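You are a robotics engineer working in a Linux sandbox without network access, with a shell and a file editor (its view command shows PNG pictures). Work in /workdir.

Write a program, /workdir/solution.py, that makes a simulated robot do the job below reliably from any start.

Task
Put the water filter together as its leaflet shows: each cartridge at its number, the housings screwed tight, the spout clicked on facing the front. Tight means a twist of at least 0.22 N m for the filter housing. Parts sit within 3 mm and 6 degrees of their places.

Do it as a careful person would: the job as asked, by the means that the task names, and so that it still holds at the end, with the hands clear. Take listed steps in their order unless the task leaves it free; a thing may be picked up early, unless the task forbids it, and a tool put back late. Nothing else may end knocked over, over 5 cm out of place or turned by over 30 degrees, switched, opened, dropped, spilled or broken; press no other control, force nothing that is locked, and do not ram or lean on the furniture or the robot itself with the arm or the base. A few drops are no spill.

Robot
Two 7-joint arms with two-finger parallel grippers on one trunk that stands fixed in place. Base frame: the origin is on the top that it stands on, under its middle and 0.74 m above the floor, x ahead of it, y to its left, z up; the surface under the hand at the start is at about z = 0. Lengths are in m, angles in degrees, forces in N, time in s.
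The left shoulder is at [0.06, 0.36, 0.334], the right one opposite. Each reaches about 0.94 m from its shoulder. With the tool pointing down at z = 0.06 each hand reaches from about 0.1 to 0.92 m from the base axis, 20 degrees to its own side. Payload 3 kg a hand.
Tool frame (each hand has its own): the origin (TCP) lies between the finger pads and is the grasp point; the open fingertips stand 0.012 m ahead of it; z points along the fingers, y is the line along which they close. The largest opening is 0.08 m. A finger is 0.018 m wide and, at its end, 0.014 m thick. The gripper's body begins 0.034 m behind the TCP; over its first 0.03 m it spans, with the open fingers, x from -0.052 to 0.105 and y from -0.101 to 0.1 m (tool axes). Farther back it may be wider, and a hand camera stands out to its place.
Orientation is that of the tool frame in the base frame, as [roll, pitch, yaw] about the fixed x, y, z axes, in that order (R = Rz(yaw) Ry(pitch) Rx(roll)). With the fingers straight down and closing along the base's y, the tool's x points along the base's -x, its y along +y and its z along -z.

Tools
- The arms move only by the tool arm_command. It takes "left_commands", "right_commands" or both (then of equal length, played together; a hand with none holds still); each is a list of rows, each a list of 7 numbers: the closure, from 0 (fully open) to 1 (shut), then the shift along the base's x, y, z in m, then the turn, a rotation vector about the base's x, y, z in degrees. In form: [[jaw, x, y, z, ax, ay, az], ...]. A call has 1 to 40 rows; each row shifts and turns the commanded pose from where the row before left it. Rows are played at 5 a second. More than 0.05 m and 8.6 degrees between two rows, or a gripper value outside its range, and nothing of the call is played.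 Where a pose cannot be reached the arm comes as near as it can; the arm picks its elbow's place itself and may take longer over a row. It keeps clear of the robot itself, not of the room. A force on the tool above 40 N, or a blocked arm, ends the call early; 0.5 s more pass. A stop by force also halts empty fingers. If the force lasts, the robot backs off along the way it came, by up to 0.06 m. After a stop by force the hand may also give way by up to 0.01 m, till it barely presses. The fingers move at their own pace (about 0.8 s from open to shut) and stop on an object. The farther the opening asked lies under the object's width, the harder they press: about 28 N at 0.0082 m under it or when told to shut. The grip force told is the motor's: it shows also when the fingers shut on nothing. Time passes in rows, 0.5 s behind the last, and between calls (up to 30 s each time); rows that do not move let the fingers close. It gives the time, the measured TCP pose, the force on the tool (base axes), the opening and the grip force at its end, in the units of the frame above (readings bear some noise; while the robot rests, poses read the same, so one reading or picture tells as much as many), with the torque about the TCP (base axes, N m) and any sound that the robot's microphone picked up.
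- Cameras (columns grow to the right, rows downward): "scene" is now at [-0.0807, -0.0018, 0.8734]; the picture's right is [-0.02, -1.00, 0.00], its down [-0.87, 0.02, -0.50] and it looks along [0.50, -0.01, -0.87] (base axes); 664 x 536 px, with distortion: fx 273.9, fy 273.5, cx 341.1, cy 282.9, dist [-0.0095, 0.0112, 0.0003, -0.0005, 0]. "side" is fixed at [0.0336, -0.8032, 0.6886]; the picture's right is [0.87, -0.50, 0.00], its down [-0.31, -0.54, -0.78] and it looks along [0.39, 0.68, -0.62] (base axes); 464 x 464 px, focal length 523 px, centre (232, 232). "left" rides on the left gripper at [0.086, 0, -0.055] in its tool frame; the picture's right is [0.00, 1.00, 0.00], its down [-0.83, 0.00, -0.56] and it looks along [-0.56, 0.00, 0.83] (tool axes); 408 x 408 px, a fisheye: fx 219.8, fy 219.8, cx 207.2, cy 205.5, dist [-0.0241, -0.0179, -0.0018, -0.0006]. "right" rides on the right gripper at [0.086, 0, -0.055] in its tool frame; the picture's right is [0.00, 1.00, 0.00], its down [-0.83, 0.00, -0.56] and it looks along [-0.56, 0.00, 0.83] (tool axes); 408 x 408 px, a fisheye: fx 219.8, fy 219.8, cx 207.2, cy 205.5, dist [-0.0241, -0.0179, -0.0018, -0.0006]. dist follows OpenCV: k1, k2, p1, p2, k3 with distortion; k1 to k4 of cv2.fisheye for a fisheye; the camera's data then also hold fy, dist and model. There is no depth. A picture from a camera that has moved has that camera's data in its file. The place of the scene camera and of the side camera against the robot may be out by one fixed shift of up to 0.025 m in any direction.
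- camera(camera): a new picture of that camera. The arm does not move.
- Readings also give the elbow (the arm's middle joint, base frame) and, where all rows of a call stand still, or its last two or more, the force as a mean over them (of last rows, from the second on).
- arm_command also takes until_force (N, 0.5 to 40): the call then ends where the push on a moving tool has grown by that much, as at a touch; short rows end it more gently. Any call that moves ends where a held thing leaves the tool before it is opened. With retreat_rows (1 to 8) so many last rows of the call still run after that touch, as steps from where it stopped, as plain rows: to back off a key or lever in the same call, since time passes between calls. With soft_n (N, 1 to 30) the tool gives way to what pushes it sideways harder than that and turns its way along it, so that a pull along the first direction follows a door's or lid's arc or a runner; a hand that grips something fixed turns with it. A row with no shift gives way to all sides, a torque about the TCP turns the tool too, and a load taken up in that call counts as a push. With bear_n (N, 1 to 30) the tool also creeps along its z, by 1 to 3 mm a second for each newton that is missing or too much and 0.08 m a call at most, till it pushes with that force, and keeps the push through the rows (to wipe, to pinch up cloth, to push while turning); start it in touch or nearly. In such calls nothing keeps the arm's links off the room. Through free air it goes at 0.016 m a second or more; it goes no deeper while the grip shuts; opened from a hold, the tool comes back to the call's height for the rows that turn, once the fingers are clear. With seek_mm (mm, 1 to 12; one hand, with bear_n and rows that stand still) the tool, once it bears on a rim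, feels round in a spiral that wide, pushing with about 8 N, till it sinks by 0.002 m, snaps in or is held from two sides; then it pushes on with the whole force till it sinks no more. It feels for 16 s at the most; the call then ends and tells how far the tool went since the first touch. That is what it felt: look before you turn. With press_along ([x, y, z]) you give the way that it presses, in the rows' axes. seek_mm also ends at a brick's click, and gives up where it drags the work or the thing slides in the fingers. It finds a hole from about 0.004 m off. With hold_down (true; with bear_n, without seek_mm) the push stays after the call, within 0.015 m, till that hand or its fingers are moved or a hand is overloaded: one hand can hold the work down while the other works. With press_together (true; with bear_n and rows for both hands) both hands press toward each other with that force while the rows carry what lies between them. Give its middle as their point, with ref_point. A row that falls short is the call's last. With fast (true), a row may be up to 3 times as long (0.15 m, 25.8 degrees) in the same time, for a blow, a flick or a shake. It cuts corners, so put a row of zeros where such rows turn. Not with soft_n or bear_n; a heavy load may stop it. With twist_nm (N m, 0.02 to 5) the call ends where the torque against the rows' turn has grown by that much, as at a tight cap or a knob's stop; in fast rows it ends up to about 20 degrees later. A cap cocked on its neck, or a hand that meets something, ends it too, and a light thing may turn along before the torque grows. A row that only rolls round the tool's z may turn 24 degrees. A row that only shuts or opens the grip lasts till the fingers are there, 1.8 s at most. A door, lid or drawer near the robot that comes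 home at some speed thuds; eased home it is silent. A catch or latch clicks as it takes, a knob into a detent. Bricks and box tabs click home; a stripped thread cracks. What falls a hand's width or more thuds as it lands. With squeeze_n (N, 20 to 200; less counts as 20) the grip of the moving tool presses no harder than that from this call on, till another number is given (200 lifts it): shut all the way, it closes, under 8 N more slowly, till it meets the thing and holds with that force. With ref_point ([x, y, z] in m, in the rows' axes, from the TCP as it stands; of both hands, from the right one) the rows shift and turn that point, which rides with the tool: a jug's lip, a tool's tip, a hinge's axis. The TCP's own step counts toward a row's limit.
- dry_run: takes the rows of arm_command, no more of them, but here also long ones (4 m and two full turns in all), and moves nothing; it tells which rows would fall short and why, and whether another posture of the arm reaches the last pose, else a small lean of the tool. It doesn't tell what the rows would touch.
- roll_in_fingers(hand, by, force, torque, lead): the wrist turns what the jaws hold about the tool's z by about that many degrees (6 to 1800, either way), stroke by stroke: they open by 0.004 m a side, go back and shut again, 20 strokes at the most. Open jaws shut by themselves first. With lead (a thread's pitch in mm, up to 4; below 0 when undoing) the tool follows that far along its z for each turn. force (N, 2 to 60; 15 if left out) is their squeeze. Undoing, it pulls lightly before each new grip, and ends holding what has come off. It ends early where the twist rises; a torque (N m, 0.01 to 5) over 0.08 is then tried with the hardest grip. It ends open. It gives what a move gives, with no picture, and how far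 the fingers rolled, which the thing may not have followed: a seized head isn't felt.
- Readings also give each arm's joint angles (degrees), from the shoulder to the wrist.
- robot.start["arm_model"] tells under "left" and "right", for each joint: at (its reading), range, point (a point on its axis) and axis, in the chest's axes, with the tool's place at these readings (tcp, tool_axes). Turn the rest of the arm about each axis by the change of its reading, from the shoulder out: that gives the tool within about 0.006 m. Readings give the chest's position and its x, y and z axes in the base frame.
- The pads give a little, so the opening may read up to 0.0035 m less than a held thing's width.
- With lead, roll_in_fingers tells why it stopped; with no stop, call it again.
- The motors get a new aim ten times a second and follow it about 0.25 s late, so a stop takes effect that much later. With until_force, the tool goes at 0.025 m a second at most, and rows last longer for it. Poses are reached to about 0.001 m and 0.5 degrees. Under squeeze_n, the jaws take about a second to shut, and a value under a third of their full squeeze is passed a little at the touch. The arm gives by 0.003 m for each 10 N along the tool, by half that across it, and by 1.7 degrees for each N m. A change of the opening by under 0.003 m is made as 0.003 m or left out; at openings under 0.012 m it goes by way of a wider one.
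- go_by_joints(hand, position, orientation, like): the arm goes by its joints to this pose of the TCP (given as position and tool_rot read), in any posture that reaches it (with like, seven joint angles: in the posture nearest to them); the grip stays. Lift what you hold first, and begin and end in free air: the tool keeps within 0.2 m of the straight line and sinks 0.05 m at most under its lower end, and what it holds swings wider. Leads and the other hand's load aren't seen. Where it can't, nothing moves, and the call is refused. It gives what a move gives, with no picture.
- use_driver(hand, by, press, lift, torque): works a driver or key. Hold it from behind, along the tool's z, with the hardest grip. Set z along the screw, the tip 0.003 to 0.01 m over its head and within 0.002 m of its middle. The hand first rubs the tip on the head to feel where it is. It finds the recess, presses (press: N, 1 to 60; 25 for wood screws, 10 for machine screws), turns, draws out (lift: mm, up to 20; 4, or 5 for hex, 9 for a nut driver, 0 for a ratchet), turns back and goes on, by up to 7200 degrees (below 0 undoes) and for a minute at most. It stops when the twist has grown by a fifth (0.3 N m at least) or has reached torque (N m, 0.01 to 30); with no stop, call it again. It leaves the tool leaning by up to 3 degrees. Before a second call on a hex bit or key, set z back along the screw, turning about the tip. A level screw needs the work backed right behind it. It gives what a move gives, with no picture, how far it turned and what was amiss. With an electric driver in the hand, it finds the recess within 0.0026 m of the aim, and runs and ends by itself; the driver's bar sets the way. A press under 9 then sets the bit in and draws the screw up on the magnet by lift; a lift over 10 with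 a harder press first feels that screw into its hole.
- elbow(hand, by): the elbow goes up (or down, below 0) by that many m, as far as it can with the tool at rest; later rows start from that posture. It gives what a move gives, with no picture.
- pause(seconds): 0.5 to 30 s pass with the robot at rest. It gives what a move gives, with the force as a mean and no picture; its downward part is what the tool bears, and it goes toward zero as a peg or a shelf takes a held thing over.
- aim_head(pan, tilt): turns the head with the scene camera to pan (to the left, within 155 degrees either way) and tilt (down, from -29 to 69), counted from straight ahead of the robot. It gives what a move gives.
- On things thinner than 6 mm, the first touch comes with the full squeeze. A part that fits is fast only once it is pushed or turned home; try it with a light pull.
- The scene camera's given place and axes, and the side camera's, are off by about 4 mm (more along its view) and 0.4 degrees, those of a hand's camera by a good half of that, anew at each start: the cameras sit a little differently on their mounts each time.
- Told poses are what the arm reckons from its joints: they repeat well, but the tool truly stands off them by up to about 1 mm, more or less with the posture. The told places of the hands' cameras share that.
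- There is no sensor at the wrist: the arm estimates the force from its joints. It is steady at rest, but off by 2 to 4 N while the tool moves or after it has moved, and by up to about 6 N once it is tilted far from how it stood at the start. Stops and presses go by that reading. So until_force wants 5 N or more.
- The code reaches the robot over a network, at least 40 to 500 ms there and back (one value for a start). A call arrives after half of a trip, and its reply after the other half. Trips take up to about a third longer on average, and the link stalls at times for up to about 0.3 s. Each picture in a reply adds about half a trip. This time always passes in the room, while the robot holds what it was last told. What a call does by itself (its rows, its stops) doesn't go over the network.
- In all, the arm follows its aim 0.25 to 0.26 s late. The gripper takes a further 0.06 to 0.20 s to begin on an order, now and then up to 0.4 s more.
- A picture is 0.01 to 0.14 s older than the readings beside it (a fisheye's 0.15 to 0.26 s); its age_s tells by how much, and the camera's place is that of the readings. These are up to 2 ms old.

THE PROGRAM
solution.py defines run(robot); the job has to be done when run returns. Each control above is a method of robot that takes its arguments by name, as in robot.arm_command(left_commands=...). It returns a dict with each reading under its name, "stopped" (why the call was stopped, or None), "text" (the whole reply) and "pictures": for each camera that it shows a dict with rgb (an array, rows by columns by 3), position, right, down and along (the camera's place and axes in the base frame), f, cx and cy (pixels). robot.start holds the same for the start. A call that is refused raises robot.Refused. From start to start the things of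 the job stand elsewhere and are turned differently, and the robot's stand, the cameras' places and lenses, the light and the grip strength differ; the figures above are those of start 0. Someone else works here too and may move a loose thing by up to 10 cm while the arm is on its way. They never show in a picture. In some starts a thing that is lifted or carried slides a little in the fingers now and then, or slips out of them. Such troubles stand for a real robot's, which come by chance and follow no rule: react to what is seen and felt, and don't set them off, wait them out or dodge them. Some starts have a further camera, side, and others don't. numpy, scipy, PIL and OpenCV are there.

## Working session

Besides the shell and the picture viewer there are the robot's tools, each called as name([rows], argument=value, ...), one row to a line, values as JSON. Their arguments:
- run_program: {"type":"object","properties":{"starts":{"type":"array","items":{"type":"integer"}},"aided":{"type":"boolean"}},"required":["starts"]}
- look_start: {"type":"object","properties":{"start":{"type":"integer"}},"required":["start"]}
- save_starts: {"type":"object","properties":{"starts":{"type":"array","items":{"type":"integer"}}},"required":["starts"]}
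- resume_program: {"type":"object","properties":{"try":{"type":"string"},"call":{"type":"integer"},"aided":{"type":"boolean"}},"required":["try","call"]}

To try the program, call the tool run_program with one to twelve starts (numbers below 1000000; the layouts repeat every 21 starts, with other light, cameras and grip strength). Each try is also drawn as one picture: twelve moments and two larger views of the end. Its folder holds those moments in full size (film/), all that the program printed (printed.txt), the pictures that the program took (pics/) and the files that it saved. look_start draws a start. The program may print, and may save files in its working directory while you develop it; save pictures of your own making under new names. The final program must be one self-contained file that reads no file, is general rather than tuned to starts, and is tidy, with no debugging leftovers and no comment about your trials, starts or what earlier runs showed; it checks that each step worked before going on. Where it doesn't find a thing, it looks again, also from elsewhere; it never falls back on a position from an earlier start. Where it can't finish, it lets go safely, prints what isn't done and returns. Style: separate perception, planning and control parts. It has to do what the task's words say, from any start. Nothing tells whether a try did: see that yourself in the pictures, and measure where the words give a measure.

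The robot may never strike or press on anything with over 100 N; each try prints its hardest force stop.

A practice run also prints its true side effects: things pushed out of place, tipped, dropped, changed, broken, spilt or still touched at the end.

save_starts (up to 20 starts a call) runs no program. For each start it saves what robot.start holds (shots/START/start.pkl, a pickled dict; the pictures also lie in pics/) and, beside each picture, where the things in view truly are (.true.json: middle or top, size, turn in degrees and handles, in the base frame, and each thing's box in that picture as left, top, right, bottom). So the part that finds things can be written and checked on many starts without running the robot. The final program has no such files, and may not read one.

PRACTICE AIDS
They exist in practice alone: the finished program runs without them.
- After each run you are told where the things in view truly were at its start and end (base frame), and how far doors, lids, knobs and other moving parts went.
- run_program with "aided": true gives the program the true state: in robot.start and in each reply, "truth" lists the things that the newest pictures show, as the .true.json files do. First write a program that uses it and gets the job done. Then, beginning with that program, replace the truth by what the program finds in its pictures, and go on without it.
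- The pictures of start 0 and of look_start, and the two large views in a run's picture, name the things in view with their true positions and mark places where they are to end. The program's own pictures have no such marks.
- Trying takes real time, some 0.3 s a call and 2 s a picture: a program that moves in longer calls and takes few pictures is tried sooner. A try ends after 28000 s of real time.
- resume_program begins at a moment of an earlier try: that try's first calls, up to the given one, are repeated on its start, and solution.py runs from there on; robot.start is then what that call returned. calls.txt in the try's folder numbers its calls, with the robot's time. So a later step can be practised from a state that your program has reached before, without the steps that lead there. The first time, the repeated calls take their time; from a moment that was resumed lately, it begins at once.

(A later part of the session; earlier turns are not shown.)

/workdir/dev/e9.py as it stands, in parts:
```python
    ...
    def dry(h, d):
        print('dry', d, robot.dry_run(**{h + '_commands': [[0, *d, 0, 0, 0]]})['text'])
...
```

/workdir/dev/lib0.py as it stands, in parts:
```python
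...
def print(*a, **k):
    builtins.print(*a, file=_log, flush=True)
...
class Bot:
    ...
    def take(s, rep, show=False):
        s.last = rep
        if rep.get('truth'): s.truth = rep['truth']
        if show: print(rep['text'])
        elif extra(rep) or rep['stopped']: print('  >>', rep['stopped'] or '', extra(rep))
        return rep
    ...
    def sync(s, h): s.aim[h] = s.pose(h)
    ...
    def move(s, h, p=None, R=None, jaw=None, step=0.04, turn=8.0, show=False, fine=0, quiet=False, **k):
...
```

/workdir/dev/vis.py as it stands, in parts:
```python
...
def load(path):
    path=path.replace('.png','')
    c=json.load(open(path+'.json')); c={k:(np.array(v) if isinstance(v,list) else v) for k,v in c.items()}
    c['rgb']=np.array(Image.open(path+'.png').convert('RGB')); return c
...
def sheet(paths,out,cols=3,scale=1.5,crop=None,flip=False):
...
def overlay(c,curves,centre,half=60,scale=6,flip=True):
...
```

View /workdir/v/a.png

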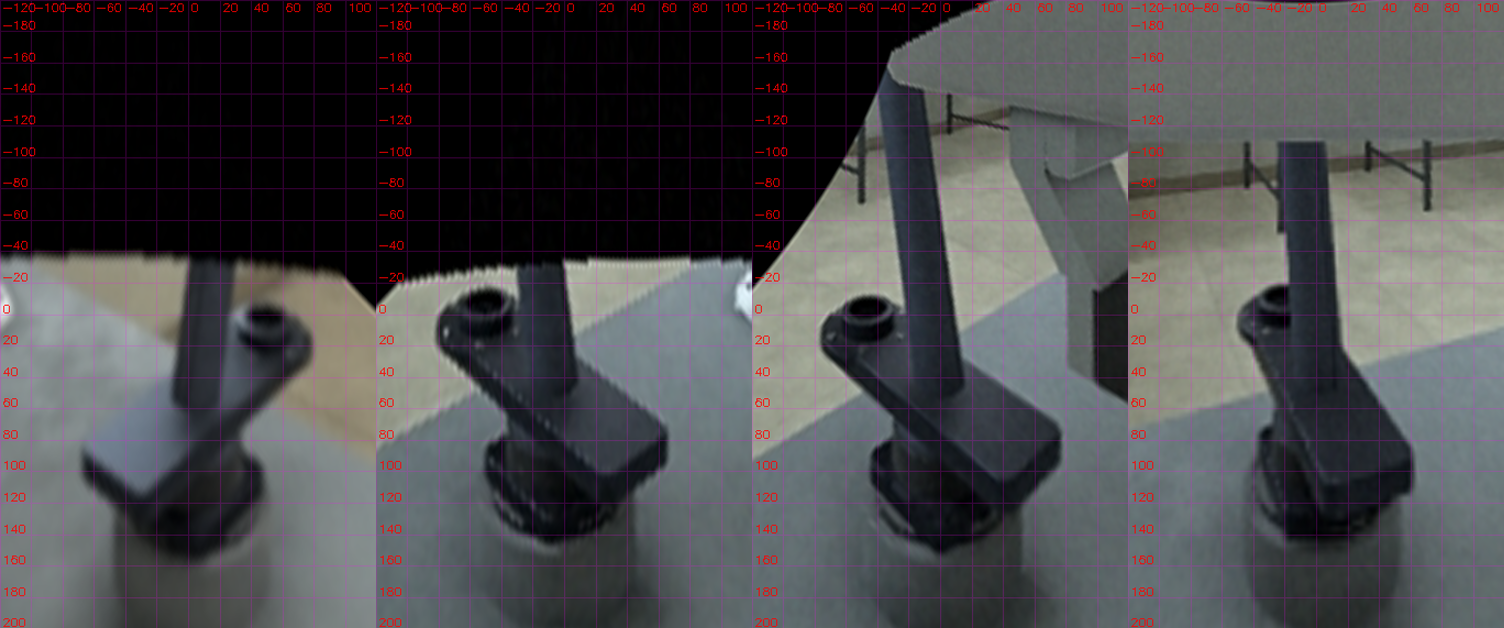

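```bash
cd /workdir && cat > src/a_geometry.py <<'EOF'
"""Assembles the water filter: rings, cartridges, caps, housings, spout.

The file has five parts: geometry, the models of things and robot, perception, planning and control,
followed by the job itself. Lengths are in metres, angles in degrees, poses are 4 x 4 matrices.
"""
import itertools

import cv2
import numpy as np
from scipy.spatial.transform import Rotation

HANDS = ("left", "right")
X, Y, Z = np.eye(3)


class Setback(Exception):
    """A step did not work out; it may be tried again."""


# ======================================================================================
# Geometry
# ======================================================================================

def shift(*offset):
    pose = np.eye(4)
    pose[:3, 3] = np.ravel(offset)
    return pose


def turn(axis, degrees=1.0):
    pose = np.eye(4)
    pose[:3, :3] = Rotation.from_rotvec(np.multiply(axis, degrees), degrees=True).as_matrix()
    return pose


def frame(position, axes):
    pose = shift(position)
    pose[:3, :3] = axes
    return pose


def inverse(pose):
    return frame(-pose[:3, 3] @ pose[:3, :3], pose[:3, :3].T)


def carry(pose, points):
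    return points @ pose[:3, :3].T + pose[:3, 3]


def unit(vectors):
    return vectors / (np.linalg.norm(vectors, axis=-1, keepdims=True) + 1e-12)


def angle_between(a, b):
    return np.degrees(np.arccos(np.clip(unit(a) @ unit(b), -1, 1)))


def heading(vector):
    return np.degrees(np.arctan2(vector[1], vector[0]))


def step_between(start, goal):
    """Shift and rotation vector, in the base's axes, that lead from one pose to another."""
    rotation = Rotation.from_matrix(goal[:3, :3] @ start[:3, :3].T)
    return np.r_[goal[:3, 3] - start[:3, 3], rotation.as_rotvec(degrees=True)]


def stepped(pose, step):
    return frame(pose[:3, 3] + step[:3], turn(step[3:])[:3, :3] @ pose[:3, :3])


def pointing_down(yaw, tilt=0.0):
    """Tool orientation: fingers down, then tilted about their closing line, then turned about z."""
    return turn(Z, yaw) @ turn(Y, 180 + tilt)


def ring_of(count):
    angles = np.arange(count) * 2 * np.pi / count
    return np.c_[np.cos(angles), np.sin(angles), np.zeros(count)]


class Block:
    def __init__(self, low, high):
        self.middle, self.half = np.add(low, high) / 2, np.abs(np.subtract(high, low)) / 2

    def distance(self, points):
        excess = np.abs(points - self.middle) - self.half
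        return np.linalg.norm(np.maximum(excess, 0), axis=-1) + np.minimum(excess.max(-1), 0)


class Drum:
    """An upright cylinder, or a tube where a bore is given."""

    def __init__(self, radius, bottom, top, at=(0.0, 0.0), bore=None):
        self.radius, self.bottom, self.top, self.at, self.bore = radius, bottom, top, at, bore

    def distance(self, points):
        reach = np.hypot(points[..., 0] - self.at[0], points[..., 1] - self.at[1])
        side = reach - self.radius if self.bore is None else np.maximum(reach - self.radius, self.bore - reach)
        end = np.maximum(self.bottom - points[..., 2], points[..., 2] - self.top)
        return np.hypot(np.maximum(side, 0), np.maximum(end, 0)) + np.minimum(np.maximum(side, end), 0)


class Rod:
    def __init__(self, start, end, radius):
        self.start, self.span, self.radius = np.array(start), np.subtract(end, start), radius

    def distance(self, points):
        offset = points - self.start
        share = np.clip(offset @ self.span / (self.span @ self.span), 0, 1)
        return np.linalg.norm(offset - share[..., None] * self.span, axis=-1) - self.radius


def nearest_surface(solids, points):
    return np.min([solid.distance(points) for solid in solids], axis=0)


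EOF
cat > src/c_robot.py <<'EOF'
# ======================================================================================
# Model of the robot
# ======================================================================================

def row_of_balls(start, end, radius, count):
    return np.c_[np.linspace(start, end, count), np.full(count, radius)]


HAND_BALLS = np.vstack(
    [row_of_balls((x, -0.09, -0.045), (x, 0.09, -0.045), 0.012, 11) for x in (-0.011, 0.011)]
    + [row_of_balls((0, -0.076, -0.075), (0, 0.076, -0.075), 0.029, 7),
       row_of_balls((0, -0.06, -0.125), (0, 0.06, -0.125), 0.028, 2),
       row_of_balls((0.04, 0, -0.088), (0.075, 0, -0.075), 0.014, 3),
       row_of_balls((0.095, 0, -0.061), (0.095, 0, -0.061), 0.02, 1)]
    + [row_of_balls((-0.041, y, -0.054), (-0.041, y, -0.074), 0.013, 2) for y in (-0.008, 0.008)])
FINGER_BALLS = np.array([(x, y, z, 0.005) for x in (-0.0045, 0.0045)
                         for y, z in ((0.005, 0.007), (0.009, 0.007), (0.005, -0.002), (0.013, -0.003),
                                      (0.005, -0.012), (0.017, -0.012), (0.021, -0.022))])
POST = [Drum(0.05, 0, 0.06), Block((-0.11, -0.028, 0.06), (0.075, 0.028, 0.115)),
        Rod((0, 0, 0.1), (-0.1, 0, 0.85), 0.018), Rod((-0.1, 0, 0.8), (-0.1, 0, 0.9), 0.09)]


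def finger_balls(gap):
    one = FINGER_BALLS + (0, gap / 2, 0, 0)
    return np.vstack([one, one * (1, -1, 1, 1)])


class Arm:
    """Kinematics of one arm, and its body as a set of balls."""

    def __init__(self, hand, start):
        model = start["arm_model"][hand]
        chest = frame(start["chest position"], np.transpose(start["chest axes"]))
        self.axis = unit(np.array(model["axis"]) @ chest[:3, :3].T)
        self.point = carry(chest, np.array(model["point"]))
        self.at = np.array(model["at"])
        self.low, self.high = np.transpose(model["range"])
        self.tool = chest @ frame(model["tcp"], Rotation.from_matrix(np.transpose(model["tool_axes"])).as_matrix())
        self.skew = np.cross(np.eye(3), self.axis[:, None])
        self.shoulder = self.point[1]
        foot = self.shoulder * (1, 1, 0)
        self.pedestal = [Drum(0.072, 0, 0.15, foot[:2]),
                         Block(foot + (-0.155, -0.095, 0), foot + (0.04, 0.095, 0.025)),
                         Block(foot + (-0.155, -0.07, 0), foot + (0, 0.07, 0.14))]
        self.link_of_ball, self.balls = self._body()

    def _body(self):
        shoulder, elbow, wrist, side = self.point[1], self.point[3], self.point[4], self.axis
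        upper = unit(self.point[2] - shoulder)
        fore = side[4] * np.sign(side[4] @ (wrist - elbow))
        tcp, along = self.tool[:3, 3], self.tool[:3, 2]
        body = [(0, shoulder - 0.075 * side[1], 0.056), (0, shoulder - 0.03 * side[1], 0.06),
                (0, shoulder - 0.06 * Z - 0.04 * side[1], 0.058), (0, shoulder - 0.12 * Z, 0.06),
                (0, shoulder - 0.17 * Z, 0.06),
                (1, shoulder + 0.03 * side[1], 0.058), (1, shoulder + 0.075 * side[1], 0.056),
                (1, shoulder + 0.06 * upper + 0.04 * side[1], 0.058), (1, shoulder + 0.12 * upper, 0.058),
                (1, shoulder + 0.17 * upper, 0.058),
                (2, shoulder + 0.22 * upper, 0.06), (2, shoulder + 0.26 * upper, 0.055),
                (2, elbow + 0.02 * side[3], 0.055), (2, elbow + 0.06 * side[3], 0.053),
                (3, elbow - 0.02 * side[3], 0.055), (3, elbow - 0.06 * side[3], 0.053),
                (3, wrist - 0.33 * fore, 0.055), (3, wrist - 0.28 * fore, 0.057),
                (4, wrist - 0.22 * fore, 0.056), (4, wrist - 0.18 * fore + 0.04 * side[5], 0.046),
                (4, wrist - 0.125 * fore + 0.068 * side[5], 0.042), (4, wrist - 0.065 * fore + 0.078 * side[5], 0.044),
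                (4, wrist + 0.03 * side[5], 0.052), (4, wrist + 0.08 * side[5], 0.05),
                (5, wrist - 0.008 * side[5], 0.052), (5, tcp - 0.245 * along, 0.047), (5, tcp - 0.2 * along, 0.047),
                (6, tcp - 0.165 * along, 0.046), (6, tcp - 0.135 * along, 0.046)]
        return np.array([b[0] for b in body]), np.array([[*b[1], b[2]] for b in body])

    def links(self, joints):
        angle = np.radians(np.atleast_2d(joints) - self.at)[..., None, None]
        rotation = np.eye(3) + np.sin(angle) * self.skew + (1 - np.cos(angle)) * (self.skew @ self.skew)
        links = np.zeros(rotation.shape[:2] + (4, 4))
        links[..., :3, :3], links[..., 3, 3] = rotation, 1
        links[..., :3, 3] = self.point - np.einsum("njab,jb->nja", rotation, self.point)
        for joint in range(1, 7):
            links[:, joint] = links[:, joint - 1] @ links[:, joint]
        return links

    def tool_poses(self, joints):
        return self.links(joints)[:, 6] @ self.tool

    def placed_balls(self, joints, tool_balls):
        """Middles (postures x balls x 3) and radii of the arm's balls, followed by those that ride on the tool."""
        link = np.r_[self.link_of_ball, np.full(len(tool_balls), 6)]
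        middles = np.vstack([self.balls[:, :3], carry(self.tool, tool_balls[:, :3])])
        links = self.links(joints)[:, link]
        placed = np.einsum("nkab,kb->nka", links[..., :3, :3], middles) + links[..., :3, 3]
        return placed, np.r_[self.balls[:, 3], tool_balls[:, 3]]

    def solve(self, goals, joints, rounds=40, margin=5.0):
        """Postures that reach the goals by the least joint motion from the given ones, and which of them do."""
        joints = np.array(np.atleast_2d(joints), float)
        goals = np.broadcast_to(goals, (len(joints), 4, 4))
        low, high = self.low + margin, self.high - margin
        for count in range(rounds + 1):
            links = self.links(joints)
            tool = links[:, 6] @ self.tool
            twist = Rotation.from_matrix(goals[:, :3, :3] @ tool[:, :3, :3].transpose(0, 2, 1)).as_rotvec()
            error = np.c_[goals[:, :3, 3] - tool[:, :3, 3], 0.3 * twist]
            size = np.linalg.norm(error, axis=1)
            if count == rounds or size.max() < 2e-4:
                break
            axes = np.einsum("njab,jb->nja", links[..., :3, :3], self.axis)
            points = np.einsum("njab,jb->nja", links[..., :3, :3], self.point) + links[..., :3, 3]
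            jacobian = np.concatenate([np.cross(axes, tool[:, None, :3, 3] - points), 0.3 * axes], -1)
            pull = np.einsum("nja,na->nj", jacobian, error)
            jacobian *= ~((joints <= low) & (pull < 0) | (joints >= high) & (pull > 0))[..., None]
            normal = jacobian.transpose(0, 2, 1) @ jacobian + (1e-5 + 0.05 * size ** 2)[:, None, None] * np.eye(6)
            change = np.degrees(jacobian @ np.linalg.solve(normal, error[..., None]))[..., 0]
            change *= np.minimum(1, 25 / (np.abs(change).max(1, keepdims=True) + 1e-9))
            joints = np.clip(joints + change, low, high)
        return joints, size < 1e-3


EOF
cat > dev/e10.py <<'EOF'
import json
def run(robot):
    b = Bot(robot); L = 'left'; R = 'right'
    A = {h: Arm(h, robot.start) for h in (L, R)}
    rng = np.random.default_rng(int(robot.start['left_position'][0] * 1e4))
    def Q(h): return np.array(b.last[h + '_joint angles'])
    def go(h, q):
        T = A[h].tool_poses(q)[0]
        try:
            b.take(robot.go_by_joints(hand=h, position=T[:3, 3].tolist(), orientation=Rot.from_matrix(T[:3, :3]).as_euler('xyz', degrees=True).tolist(), like=[float(v) for v in q])); b.sync(h); return True
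        except robot.Refused as e:
            print('refused', h, np.array(q), e); return False
    out = []
    for h in (L, R): b.move(h, [*b.pose(h)[0][:2], 0.42], quiet=True)
    park = {h: A[h].solve(shift(0.42, s * 0.55, 0.45) @ pointing_down(0, 30), Q(h))[0][0] for h, s in ((L, 1), (R, -1))}
    for h in (L, R): go(h, park[h])
    tb = np.vstack([HAND_BALLS, finger_balls(0.08)])
    for h in (R, L):
        o = L if h == R else R
        for k in range(4):
            while True:
                p = [rng.uniform(0.25, 0.35), rng.uniform(-0.4, -0.1) if h == R or k < 3 else 0.3, rng.uniform(0.24, 0.3)]
                G = shift(p) @ pointing_down(rng.uniform(-180, 180), rng.uniform(-30, 30))
                q, ok = A[h].solve(G, Q(h) + rng.normal(0, 50, (30, 7)), margin=12)
                P, r = A[h].placed_balls(q, tb)
                ok &= ((P[:, 5:, 2] - r[5:]).min(1) > 0.17) & (np.abs(q[:, 1]) < 70)
                if ok.any() and go(h, q[ok][0]): break
            T0 = frame(*b.pose(h))
            for j in range(45):
                a = rng.uniform(-60, 110); rr = rng.uniform(0.03, 0.15)
                if p[1] > 0: g = [0.06 + rr * np.cos(np.radians(a)), 0.36 - rr * np.sin(np.radians(a)), 0.02]
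                elif j % 3: g = [0.06 + rr * np.cos(np.radians(a)), -0.36 + rr * np.sin(np.radians(a)), 0.02]
                else: g = [rng.uniform(0, 0.1), rng.uniform(-0.15, 0), 0.02]
                row = np.r_[np.array(g) - T0[:3, 3], rng.normal(0, 20, 3) * [1, 1, 2]]
                t = robot.dry_run(**{h + '_commands': [[0] + row.tolist()]})['text']
                out.append(dict(h=h, q=Q(h).tolist(), qo=Q(o).tolist(), row=row.tolist(), text=t))
        go(h, park[h])
    pickle.dump((out, {k: v for k, v in robot.start.items() if k != 'pictures'}), open('dry.pkl', 'wb'))
EOF
cat src/a_geometry.py src/c_robot.py dev/lib0.py dev/e10.py > solution.py
```

```text
(no output)
```

run_program(starts=[0,9,11,14])

```text
start 0: the program ran to its end; ended at 107 s after 375 calls; force stops 0; side effects: none; picture: runs/014_start0/film.png
truly, at the start (base frame, m): sealing ring middle [0.368, 0.168, 0.021], turned -93.0 degrees; sediment cartridge middle [0.362, 0.303, 0.048], turned -61.0 degrees; end cap middle [0.375, -0.506, 0.007], turned 13.0 degrees; sealing ring middle [0.44, 0.164, 0.021], turned -93.0 degrees; carbon cartridge middle [0.291, 0.143, 0.048], turned -48.0 degrees; end cap middle [0.478, -0.432, 0.007], turned 24.0 degrees; sealing ring middle [0.512, 0.159, 0.021], turned -93.0 degrees; block cartridge middle [0.492, 0.348, 0.048], turned 77.0 degrees; end cap middle [0.236, -0.396, 0.007], turned -145.0 degrees; filter housing middle [0.242, -0.228, 0.052], turned -92.0 degrees; filter housing middle [0.409, -0.342, 0.026], turned -133.0 degrees; filter housing middle [0.53, -0.291, 0.052], turned -93.0 degrees; filter spout middle [0.506, -0.053, 0.031], turned -126.0 degrees; filter leaflet middle [0.695, -0.046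, 0.133], turned -92.0 degrees; seal rest middle [0.44, 0.164, 0.009], turned -93.0 degrees; water filter base middle [0.37, -0.093, 0.03], turned -90.0 degrees
truly, at the end (base frame, m): sealing ring middle [0.368, 0.168, 0.021], turned -93.0 degrees; sediment cartridge middle [0.362, 0.303, 0.048], turned -61.0 degrees; end cap middle [0.375, -0.506, 0.007], turned 13.0 degrees; sealing ring middle [0.44, 0.164, 0.021], turned -93.0 degrees; carbon cartridge middle [0.291, 0.143, 0.048], turned -48.0 degrees; end cap middle [0.478, -0.432, 0.007], turned 24.0 degrees; sealing ring middle [0.512, 0.159, 0.021], turned -93.0 degrees; block cartridge middle [0.492, 0.348, 0.048], turned 77.0 degrees; end cap middle [0.236, -0.396, 0.007], turned -145.0 degrees; filter housing middle [0.242, -0.228, 0.052], turned -92.0 degrees; filter housing middle [0.409, -0.342, 0.026], turned -133.0 degrees; filter housing middle [0.53, -0.291, 0.052], turned -93.0 degrees; filter spout middle [0.506, -0.053, 0.031], turned -126.0 degrees

start 9: the program ran to its end; ended at 79 s after 374 calls; force stops 0; side effects: none; picture: runs/014_start9/film.png
truly, at the start (base frame, m): sealing ring middle [0.368, 0.232, 0.021], turned -89.0 degrees; sediment cartridge middle [0.471, 0.339, 0.048], turned -115.0 degrees; end cap middle [0.285, -0.307, 0.007], turned -174.0 degrees; sealing ring middle [0.44, 0.234, 0.021], turned -89.0 degrees; carbon cartridge middle [0.299, 0.299, 0.048], turned -84.0 degrees; end cap middle [0.175, -0.29, 0.007], turned 140.0 degrees; sealing ring middle [0.512, 0.236, 0.021], turned -89.0 degrees; block cartridge middle [0.307, 0.396, 0.048], turned 128.0 degrees; end cap middle [0.448, -0.44, 0.007], turned -54.0 degrees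; filter housing middle [0.226, -0.214, 0.052], turned -98.0 degrees; filter housing middle [0.438, -0.265, 0.052], turned -99.0 degrees; filter housing middle [0.557, -0.246, 0.026], turned 124.0 degrees; filter spout middle [0.518, 0.024, 0.031], turned -170.0 degrees; water filter base middle [0.37, 0.007, 0.03], turned -90.0 degrees; filter leaflet middle [0.69, 0.113, 0.133], turned -89.0 degrees; seal rest middle [0.44, 0.234, 0.009], turned -89.0 degrees
truly, at the end (base frame, m): sealing ring middle [0.368, 0.232, 0.021], turned -89.0 degrees; sediment cartridge middle [0.471, 0.339, 0.048], turned -115.0 degrees; end cap middle [0.285, -0.307, 0.007], turned -174.0 degrees; sealing ring middle [0.44, 0.234, 0.021], turned -89.0 degrees; carbon cartridge middle [0.299, 0.299, 0.048], turned -84.0 degrees; end cap middle [0.175, -0.29, 0.007], turned 140.0 degrees; sealing ring middle [0.512, 0.236, 0.021], turned -89.0 degrees; block cartridge middle [0.307, 0.396, 0.048], turned 128.0 degrees; end cap middle [0.448, -0.44, 0.007], turned -54.0 degrees; filter housing middle [0.226, -0.214, 0.052], turned -98.0 degrees; filter housing middle [0.438, -0.265, 0.052], turned -99.0 degrees; filter housing middle [0.557, -0.246, 0.026], turned 124.0 degrees; filter spout middle [0.518, 0.024, 0.031], turned -170.0 degrees

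start 11: the program ran to its end; ended at 65 s after 374 calls; force stops 0; side effects: none; picture: runs/014_start11/film.png
truly, at the start (base frame, m): sealing ring middle [0.35, 0.232, 0.021], turned -82.0 degrees; sediment cartridge middle [0.465, 0.364, 0.048], turned -96.0 degrees; end cap middle [0.35, -0.35, 0.007], turned -36.0 degrees; sealing ring middle [0.422, 0.242, 0.021], turned -82.0 degrees; carbon cartridge middle [0.35, 0.391, 0.048], turned 123.0 degrees; end cap middle [0.259, -0.07, 0.007], turned 150.0 degrees; sealing ring middle [0.493, 0.252, 0.021], turned -82.0 degrees; block cartridge middle [0.384, 0.492, 0.048], turned 58.0 degrees; end cap middle [0.115, -0.242, 0.007], turned -143.0 degrees; filter housing middle [0.354, -0.225, 0.052], turned -120.0 degrees; filter housing middle [0.492, -0.257, 0.052], turned -72.0 degrees; filter housing middle [0.562, -0.164, 0.026], turned -177.0 degrees; filter spout middle [0.479, -0.016, 0.031], turned -158.0 degrees; seal rest middle [0.422, 0.242, 0.009], turned -82.0 degrees; water filter base middle [0.37, 0.007, 0.03], turned -90.0 degrees; filter leaflet middle [0.687, 0.154, 0.133], turned -90.0 degrees
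truly, at the end (base frame, m): sealing ring middle [0.35, 0.232, 0.021], turned -82.0 degrees; sediment cartridge middle [0.465, 0.364, 0.048], turned -96.0 degrees; end cap middle [0.35, -0.35, 0.007], turned -36.0 degrees; sealing ring middle [0.422, 0.242, 0.021], turned -82.0 degrees; carbon cartridge middle [0.35, 0.391, 0.048], turned 123.0 degrees; end cap middle [0.259, -0.07, 0.007], turned 150.0 degrees; sealing ring middle [0.493, 0.252, 0.021], turned -82.0 degrees; block cartridge middle [0.384, 0.492, 0.048], turned 58.0 degrees; end cap middle [0.115, -0.242, 0.007], turned -143.0 degrees; filter housing middle [0.354, -0.225, 0.052], turned -120.0 degrees; filter housing middle [0.492, -0.257, 0.052], turned -72.0 degrees; filter housing middle [0.562, -0.164, 0.026], turned -177.0 degrees; filter spout middle [0.479, -0.016, 0.031], turned -158.0 degrees

start 14: the program ran to its end; ended at 78 s after 374 calls; force stops 0; side effects: none; picture: runs/014_start14/film.png
truly, at the start (base frame, m): sealing ring middle [0.374, 0.275, 0.021], turned -90.0 degrees; sediment cartridge middle [0.502, 0.405, 0.048], turned -76.0 degrees; end cap middle [0.523, -0.281, 0.007], turned 76.0 degrees; sealing ring middle [0.446, 0.275, 0.021], turned -90.0 degrees; carbon cartridge middle [0.293, 0.273, 0.048], turned -89.0 degrees; end cap middle [0.224, -0.238, 0.007], turned -123.0 degrees; sealing ring middle [0.518, 0.275, 0.021], turned -90.0 degrees; block cartridge middle [0.421, 0.372, 0.048], turned 179.0 degrees; end cap middle [0.621, -0.109, 0.007], turned 109.0 degrees; filter housing middle [0.343, -0.19, 0.026], turned 172.0 degrees; filter housing middle [0.454, -0.195, 0.052], turned -76.0 degrees; filter housing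 middle [0.534, -0.164, 0.052], turned -88.0 degrees; filter spout middle [0.485, -0.002, 0.031], turned -149.0 degrees; filter leaflet middle [0.668, 0.202, 0.133], turned -90.0 degrees; seal rest middle [0.446, 0.275, 0.009], turned -90.0 degrees; water filter base middle [0.37, 0.057, 0.03], turned -90.0 degrees
truly, at the end (base frame, m): sealing ring middle [0.374, 0.275, 0.021], turned -90.0 degrees; sediment cartridge middle [0.502, 0.405, 0.048], turned -76.0 degrees; end cap middle [0.523, -0.281, 0.007], turned 76.0 degrees; sealing ring middle [0.446, 0.275, 0.021], turned -90.0 degrees; carbon cartridge middle [0.293, 0.273, 0.048], turned -89.0 degrees; end cap middle [0.224, -0.238, 0.007], turned -123.0 degrees; sealing ring middle [0.518, 0.275, 0.021], turned -90.0 degrees; block cartridge middle [0.421, 0.372, 0.048], turned 179.0 degrees; end cap middle [0.621, -0.109, 0.007], turned 109.0 degrees; filter housing middle [0.343, -0.19, 0.026], turned 172.0 degrees; filter housing middle [0.454, -0.195, 0.052], turned -76.0 degrees; filter housing middle [0.534, -0.164, 0.052], turned -88.0 degrees; filter spout middle [0.485, -0.002, 0.031], turned -149.0 degrees
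```

```bash
cd /workdir; cat > dev/an10.py <<'EOF'
import pickle,glob,re,collections,sys
exec(open('src/a_geometry.py').read()); exec(open('src/c_robot.py').read())
np.set_printoptions(precision=3,suppress=True,linewidth=170)
tb=np.vstack([HAND_BALLS,finger_balls(0.08)])
kinds=collections.Counter(); res=[]
for f in sorted(glob.glob('runs/014*/dry.pkl')):
    out,st=pickle.load(open(f,'rb')); A={h:Arm(h,st) for h in HANDS}
    for d in out:
        m=re.search(r'\(row 1: (.*?); short by ([\d.]+) m',d['text'])
        why=m.group(1) if m else d['text'][:40]; kinds[why]+=1
        h=d['h']; o='left' if h=='right' else 'right'; a=A[h]; row=np.array(d['row']); T0=a.tool_poses(d['q'])[0]
        fr=1-float(m.group(2))/np.linalg.norm(row[:3]) if m else 1
        q=np.array(d['q']); qs=[]; good=True
        for s in np.linspace(0,fr,8)[1:]:
            q,ok=a.solve(stepped(T0,row*s),q,margin=0.5); q=q[0]; qs.append(q); good&=ok[0]
        if not good or np.minimum(q-a.low,a.high-q).min()<2: continue
        P,r=a.placed_balls(qs,tb); Po,ro=A[o].placed_balls(d['qo'],tb); Po=Po[0]
        n=len(a.balls)
        c={}
        c['own0']=nearest_surface(a.pedestal,P[:,18:])-r[18:]
        c['own1']=(np.linalg.norm(P[:,18:,None]-P[:,None,:10],axis=-1)-r[:10]).min(-1)-r[18:]
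        c['post']=nearest_surface(POST,P[:,18:])-r[18:]
        c['oth0']=nearest_surface(A[o].pedestal,P[:,18:])-r[18:]
        c['oth1']=(np.linalg.norm(P[:,18:,None]-Po,axis=-1)-ro).min(-1)-r[18:]
        if m: k=min(c,key=lambda k:c[k][-1].min()); i=c[k][-1].argmin(); res.append((why,k,i+18,c[k][-1][i],P[-1,i+18],h))
        else: k=min(c,key=lambda k:c[k].min()); res.append(('free',k,c[k].min(0).argmin()+18,c[k].min(),P[-1,-1],h))
print(kinds)
def part(i):
    i-=29
    return 'link%d'%(i+29) if i<0 else 'front' if i<22 else 'body' if i<29 else 'lobe' if i<31 else 'cam' if i<35 else 'box' if i<39 else 'finger'
g=collections.defaultdict(list)
for why,k,i,c,p,h in res: g[(why[-22:],k,part(i))].append(c*1000)
for k in sorted(g): v=np.array(g[k]); print(k,len(v),np.percentile(v,[0,25,50,75,100]).round())
pickle.dump(res,open('/tmp/res.pkl','wb'))
EOF
python3 dev/an10.py
```

```text
Counter({"the arm would meet the robot's body": 590, 'the arm would meet the other arm': 390, 'joint 2, 4 at its end (1 is at the shoulder)': 248, 'joint 4 at its end (1 is at the shoulder)': 90, 'every row is in reach': 62, 'joint 4, 7 at its end (1 is at the shoulder)': 51, 'joint 3 at its end (1 is at the shoulder)': 3, 'the arm is stretched': 2, 'joint 2, 7 at its end (1 is at the shoulder)': 1, 'joint 6 at its end (1 is at the shoulder)': 1, 'joint 3, 7 at its end (1 is at the shoulder)': 1, 'joint 7 at its end (1 is at the shoulder)': 1})
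(" meet the robot's body", 'oth0', 'cam') 3 [4. 4. 4. 6. 7.]
(" meet the robot's body", 'oth0', 'finger') 7 [ 7. 32. 35. 36. 36.]
(" meet the robot's body", 'oth0', 'front') 15 [11. 21. 25. 28. 31.]
(" meet the robot's body", 'oth1', 'cam') 3 [ 4.  6.  8. 10. 13.]
(" meet the robot's body", 'oth1', 'front') 10 [10. 16. 19. 24. 40.]
(" meet the robot's body", 'oth1', 'link25') 1 [48. 48. 48. 48. 48.]
(" meet the robot's body", 'oth1', 'link26') 2 [14. 17. 20. 24. 27.]
(" meet the robot's body", 'own0', 'cam') 3 [14. 15. 17. 24. 32.]
(" meet the robot's body", 'own0', 'finger') 11 [30. 33. 34. 35. 36.]
(" meet the robot's body", 'own0', 'front') 3 [26. 28. 30. 31. 32.]
(" meet the robot's body", 'own1', 'link21') 3 [-14. -13. -12. -11. -11.]
(" meet the robot's body", 'post', 'body') 24 [-40. -30. -25. -13.   1.]
(" meet the robot's body", 'post', 'box') 10 [-31. -17. -12. -11.   7.]
(" meet the robot's body", 'post', 'cam') 14 [-31. -22. -12.  -8.  -4.]
(" meet the robot's body", 'post', 'finger') 17 [-31. -25. -20. -12.  11.]
(" meet the robot's body", 'post', 'front') 35 [-33. -21. -18. -12.  21.]
(" meet the robot's body", 'post', 'link18') 7 [-51. -45. -33. -14.  35.]
(" meet the robot's body", 'post', 'link20') 5 [-49. -44. -30. -17. -11.]
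(" meet the robot's body", 'post', 'link21') 5 [-56. -53. -24. -11.  -7.]
(" meet the robot's body", 'post', 'link22') 5 [-68. -63. -57. -57. -28.]
(" meet the robot's body", 'post', 'link23') 11 [-54. -33. -21. -17.  -4.]
(" meet the robot's body", 'post', 'link24') 3 [-19.   1.  21.  25.  29.]
(" meet the robot's body", 'post', 'link25') 5 [-24. -19. -14. -13. -12.]
(" meet the robot's body", 'post', 'lobe') 2 [-29. -21. -13.  -6.   2.]
('free', 'oth0', 'finger') 1 [34. 34. 34. 34. 34.]
('free', 'oth0', 'front') 1 [34. 34. 34. 34. 34.]
('free', 'own0', 'cam') 2 [26. 28. 30. 32. 34.]
('free', 'own0', 'finger') 6 [12. 40. 44. 47. 63.]
('free', 'own1', 'link21') 1 [2. 2. 2. 2. 2.]
('free', 'own1', 'link24') 2 [30. 35. 39. 43. 48.]
('free', 'post', 'body') 5 [-25.  -7.  -2.   3.  10.]
('free', 'post', 'box') 16 [-30. -12.  -3.  23.  56.]
('free', 'post', 'cam') 4 [-13. -11.  -9.  -6.  -1.]
('free', 'post', 'finger') 1 [11. 11. 11. 11. 11.]
('free', 'post', 'front') 10 [-26. -11.  -5.  -0.  12.]
('free', 'post', 'link18') 1 [-59. -59. -59. -59. -59.]
('free', 'post', 'link21') 2 [-39. -36. -33. -29. -26.]
('free', 'post', 'link23') 2 [-45. -40. -36. -32. -28.]
('free', 'post', 'link25') 1 [8. 8. 8. 8. 8.]
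('free', 'post', 'lobe') 1 [-9. -9. -9. -9. -9.]
('the arm is stretched', 'oth0', 'cam') 1 [42. 42. 42. 42. 42.]
('the arm is stretched', 'oth1', 'cam') 1 [68. 68. 68. 68. 68.]
('uld meet the other arm', 'oth0', 'finger') 1 [58. 58. 58. 58. 58.]
('uld meet the other arm', 'oth0', 'front') 4 [15. 27. 31. 31. 32.]
('uld meet the other arm', 'oth1', 'body') 111 [ 0. 15. 39. 56. 83.]
('uld meet the other arm', 'oth1', 'cam') 103 [-10.  27.  37.  43.  88.]
('uld meet the other arm', 'oth1', 'front') 41 [-3. 10. 34. 52. 71.]
('uld meet the other arm', 'oth1', 'link24') 63 [51. 58. 75. 77. 82.]
('uld meet the other arm', 'oth1', 'link25') 3 [17. 19. 22. 27. 33.]
('uld meet the other arm', 'oth1', 'link26') 7 [16. 17. 19. 20. 22.]
('uld meet the other arm', 'oth1', 'link27') 1 [18. 18. 18. 18. 18.]
('uld meet the other arm', 'oth1', 'lobe') 20 [-2. 12. 15. 54. 69.]
('uld meet the other arm', 'post', 'link18') 17 [-42.  34.  44.  57.  69.]
```

```bash
cd /workdir && cat > dev/an10b.py <<'EOF'
import pickle,glob,re,collections,sys
exec(open('src/a_geometry.py').read()); exec(open('src/c_robot.py').read())
np.set_printoptions(precision=3,suppress=True,linewidth=170)
tb=np.vstack([HAND_BALLS,finger_balls(0.08)])
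def skel(a,q):
    L=a.links(q)[0]; T=L[6]@a.tool
    return dict(F=a.shoulder*(1,1,0),S=a.shoulder,P3=carry(L[1],a.point[2]),E=carry(L[2],a.point[3]),W=carry(L[4],a.point[4]),P7=carry(T,np.array([0,0,-0.207])),FL=carry(T,np.array([0,0,-0.1])),T=T[:3,3]),T
def sd(a,b,c,d):
    P=np.linspace(a,b,30); Q=np.linspace(c,d,60); D=np.linalg.norm(P[:,None]-Q,axis=-1); i,j=np.unravel_index(D.argmin(),D.shape); return D.min(),i/29,j/59
S=[]
for f in sorted(glob.glob('runs/014*/dry.pkl')):
    out,st=pickle.load(open(f,'rb')); A={h:Arm(h,st) for h in HANDS}
    for d in out:
        m=re.search(r'\(row 1: (.*?); short by ([\d.]+) m',d['text'])
        if not m or 'meet' not in m.group(1): continue
        h=d['h']; o='left' if h=='right' else 'right'; a=A[h]; row=np.array(d['row']); T0=a.tool_poses(d['q'])[0]
        fr=1-float(m.group(2))/np.linalg.norm(row[:3])
        q=np.array(d['q']); good=True
        for s in np.linspace(0,fr,8)[1:]:
            q,ok=a.solve(stepped(T0,row*s),q,margin=0.5); q=q[0]; good&=ok[0]
        k,T=skel(a,q); ko,_=skel(A[o],d['qo'])
        S.append(dict(why=m.group(1),fr=fr,k=k,ko=ko,T=T,q=q,good=good and np.minimum(q-a.low,a.high-q).min()>2,h=h,balls=a.placed_balls(q,tb)))
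pickle.dump(S,open('/tmp/S.pkl','wb'))
g=collections.defaultdict(list)
for s in S:
    if 'other' not in s['why'] or not s['good'] or s['fr']<0.03: continue
    k,ko=s['k'],s['ko']; c={}
    for a,b in (('E','W'),('W','P7'),('P7','FL'),('FL','T')):
        for c1,d1 in (('F','S'),('S','E'),('E','W'),('W','T')): c[a+b,c1+d1]=sd(k[a],k[b],ko[c1],ko[d1])
    kk=min(c,key=lambda x:c[x][0]); g[kk].append(c[kk])
for k in g: v=np.array(g[k]); print(k,len(v),np.percentile(v[:,0]*1000,[0,10,25,50,75,90,100]).round(),np.percentile(v[:,1],[0,50,100]),np.percentile(v[:,2],[0,50,100]))
print('body')
for s in S[::6]:
    if 'body' in s['why'] and s['fr']>0.03 and s['good']:
        P,r=s['balls']; P=P[0]; d=np.hypot(P[:,0],P[:,1])-r; low=P[:,2]-r
        i=np.argmin(np.hypot(np.maximum(np.hypot(P[:,0],P[:,1])-0.05,0),np.maximum(P[:,2]-0.05,0))-r)
        print(s['h'],s['T'][:3,3],i,P[i],r[i],'W',s['k']['W'])
EOF
python3 dev/an10b.py
```

```text
('EW', 'SE') 90 [166. 175. 179. 192. 199. 207. 216.] [0.931 1.    1.   ] [0.186 0.288 0.356]
('FLT', 'FS') 122 [117. 157. 165. 178. 196. 216. 237.] [0.069 1.    1.   ] [0.186 0.593 0.898]
('WP7', 'SE') 145 [131. 155. 167. 181. 196. 212. 238.] [0.034 1.    1.   ] [0.017 0.288 0.407]
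('P7FL', 'SE') 5 [158. 160. 162. 163. 178. 182. 184.] [0.034 0.069 0.759] [0.034 0.102 0.237]
('WP7', 'FS') 4 [145. 154. 167. 178. 186. 194. 199.] [1. 1. 1.] [0.983 1.    1.   ]
('P7FL', 'FS') 5 [163. 165. 168. 170. 181. 189. 195.] [0.379 0.414 0.724] [0.881 1.    1.   ]
body
right [ 0.071 -0.03   0.071] 89 [ 0.034 -0.054  0.061] 0.005 W [ 0.047 -0.046  0.294]
right [ 0.065 -0.049  0.061] 75 [ 0.068 -0.009  0.04 ] 0.005 W [ 0.129 -0.064  0.276]
left [0.152 0.262 0.114] 39 [0.142 0.162 0.126] 0.012 W [0.228 0.205 0.318]
right [ 0.082 -0.043  0.072] 69 [ 0.039 -0.061  0.055] 0.005 W [-0.003 -0.094  0.274]
right [ 0.127 -0.131  0.062] 65 [ 0.07  -0.077  0.095] 0.013 W [-0.004 -0.107  0.243]
right [ 0.066 -0.062  0.063] 82 [ 0.082 -0.02   0.058] 0.005 W [-0.041 -0.124  0.251]
right [ 0.095 -0.085  0.079] 69 [ 0.06  -0.051  0.073] 0.005 W [ 0.012 -0.139  0.281]
right [ 0.077 -0.104  0.066] 63 [ 0.008 -0.036  0.124] 0.02 W [ 0.021 -0.118  0.283]
left [ 0.205 -0.361  0.078] 4 [0.06  0.36  0.164] 0.06 W [ 0.279 -0.306  0.284]
left [ 0.13  -0.062  0.054] 63 [ 0.031 -0.031  0.098] 0.02 W [ 0.13  -0.038  0.278]
left [0.149 0.267 0.053] 29 [0.151 0.167 0.072] 0.012 W [0.267 0.215 0.237]
right [ 0.085 -0.047  0.082] 83 [ 0.071 -0.002  0.065] 0.005 W [ 0.073 -0.095  0.301]
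right [ 0.097 -0.054  0.036] 30 [0.063 0.025 0.043] 0.012 W [ 0.101 -0.03   0.26 ]
right [ 0.072 -0.038  0.063] 68 [ 0.041 -0.072  0.069] 0.005 W [ 0.085 -0.059  0.287]
left [ 0.034 -0.017  0.036] 75 [0.046 0.015 0.006] 0.005 W [0.095 0.034 0.246]
left [ 0.062 -0.028  0.045] 82 [0.062 0.017 0.056] 0.005 W [ 0.078 -0.043  0.269]
right [ 0.075 -0.072  0.071] 64 [ 0.058 -0.009  0.092] 0.013 W [ 0.013 -0.021  0.281]
right [ 0.083 -0.103  0.066] 73 [ 0.038 -0.067  0.071] 0.005 W [ 0.021 -0.103  0.282]
right [ 0.126 -0.067  0.108] 69 [ 0.086 -0.044  0.09 ] 0.005 W [ 0.089 -0.058  0.33 ]
right [ 0.092 -0.099  0.054] 50 [ 0.07  -0.003  0.077] 0.012 W [ 0.079 -0.097  0.278]
left [ 0.097 -0.051  0.042] 69 [ 0.055 -0.025  0.052] 0.005 W [ 0.109 -0.001  0.261]
left [ 0.072 -0.081  0.027] 50 [0.059 0.018 0.047] 0.012 W [ 0.051 -0.037  0.247]
left [ 0.109 -0.069  0.065] 71 [ 0.058 -0.056  0.072] 0.005 W [ 0.096 -0.006  0.281]
left [ 0.129 -0.128  0.096] 50 [ 0.08  -0.042  0.12 ] 0.012 W [ 0.101 -0.006  0.283]
left [ 0.075 -0.076  0.071] 69 [ 0.027 -0.069  0.059] 0.005 W [0.082 0.039 0.265]
left [ 0.148 -0.219  0.137] 63 [ 0.07  -0.139  0.125] 0.02 W [ 0.09  -0.052  0.277]
left [ 0.153 -0.249  0.101] 40 [ 0.066 -0.202  0.121] 0.012 W [ 0.12  -0.1    0.266]
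left [ 0.175 -0.27   0.051] 29 [ 0.196 -0.198  0.12 ] 0.012 W [ 0.238 -0.258  0.267]
left [ 0.122 -0.212  0.102] 63 [ 0.049 -0.128  0.083] 0.02 W [ 0.019 -0.035  0.194]
```

```bash
cd /workdir && ls runs/004_start0/pics/*.png | xargs -n1 basename | tr '\n' ' '; python3 -c "
import sys; sys.path.insert(0,'dev')
from vis import *
import glob
g=lambda r,n: glob.glob(f'runs/{r}_start0/pics/{n:03d}_*.png')[0]
ims=[]
def crop(p,P,half=70):
    c=load(p); return overlay(c,[],P,half=half,scale=260/half)
ims=[crop(g('004',24),[0.37,-0.0785,0.04],150),crop(g('004',26),[0.37,-0.2,0.04],100),crop(g('004',30),[0.51,-0.055,0.04],70),crop(g('004',34),[0.409,-0.342,0.026],90),crop(g('004',42),[0.291,0.143,0.05],90),crop(g('004',38),[0.44,0.164,0.02],120)]
sheet(ims,'v/a.png',cols=3,scale=1)"
```

```text
000_left.png 000_right.png 000_scene.png 000_side.png 003_scene.png 005_right.png 008_right.png 010_right.png 014_right.png 016_right.png 018_right.png 022_right.png 024_right.png 026_right.png 030_right.png 034_right.png 036_left.png 038_left.png 042_left.png 
```

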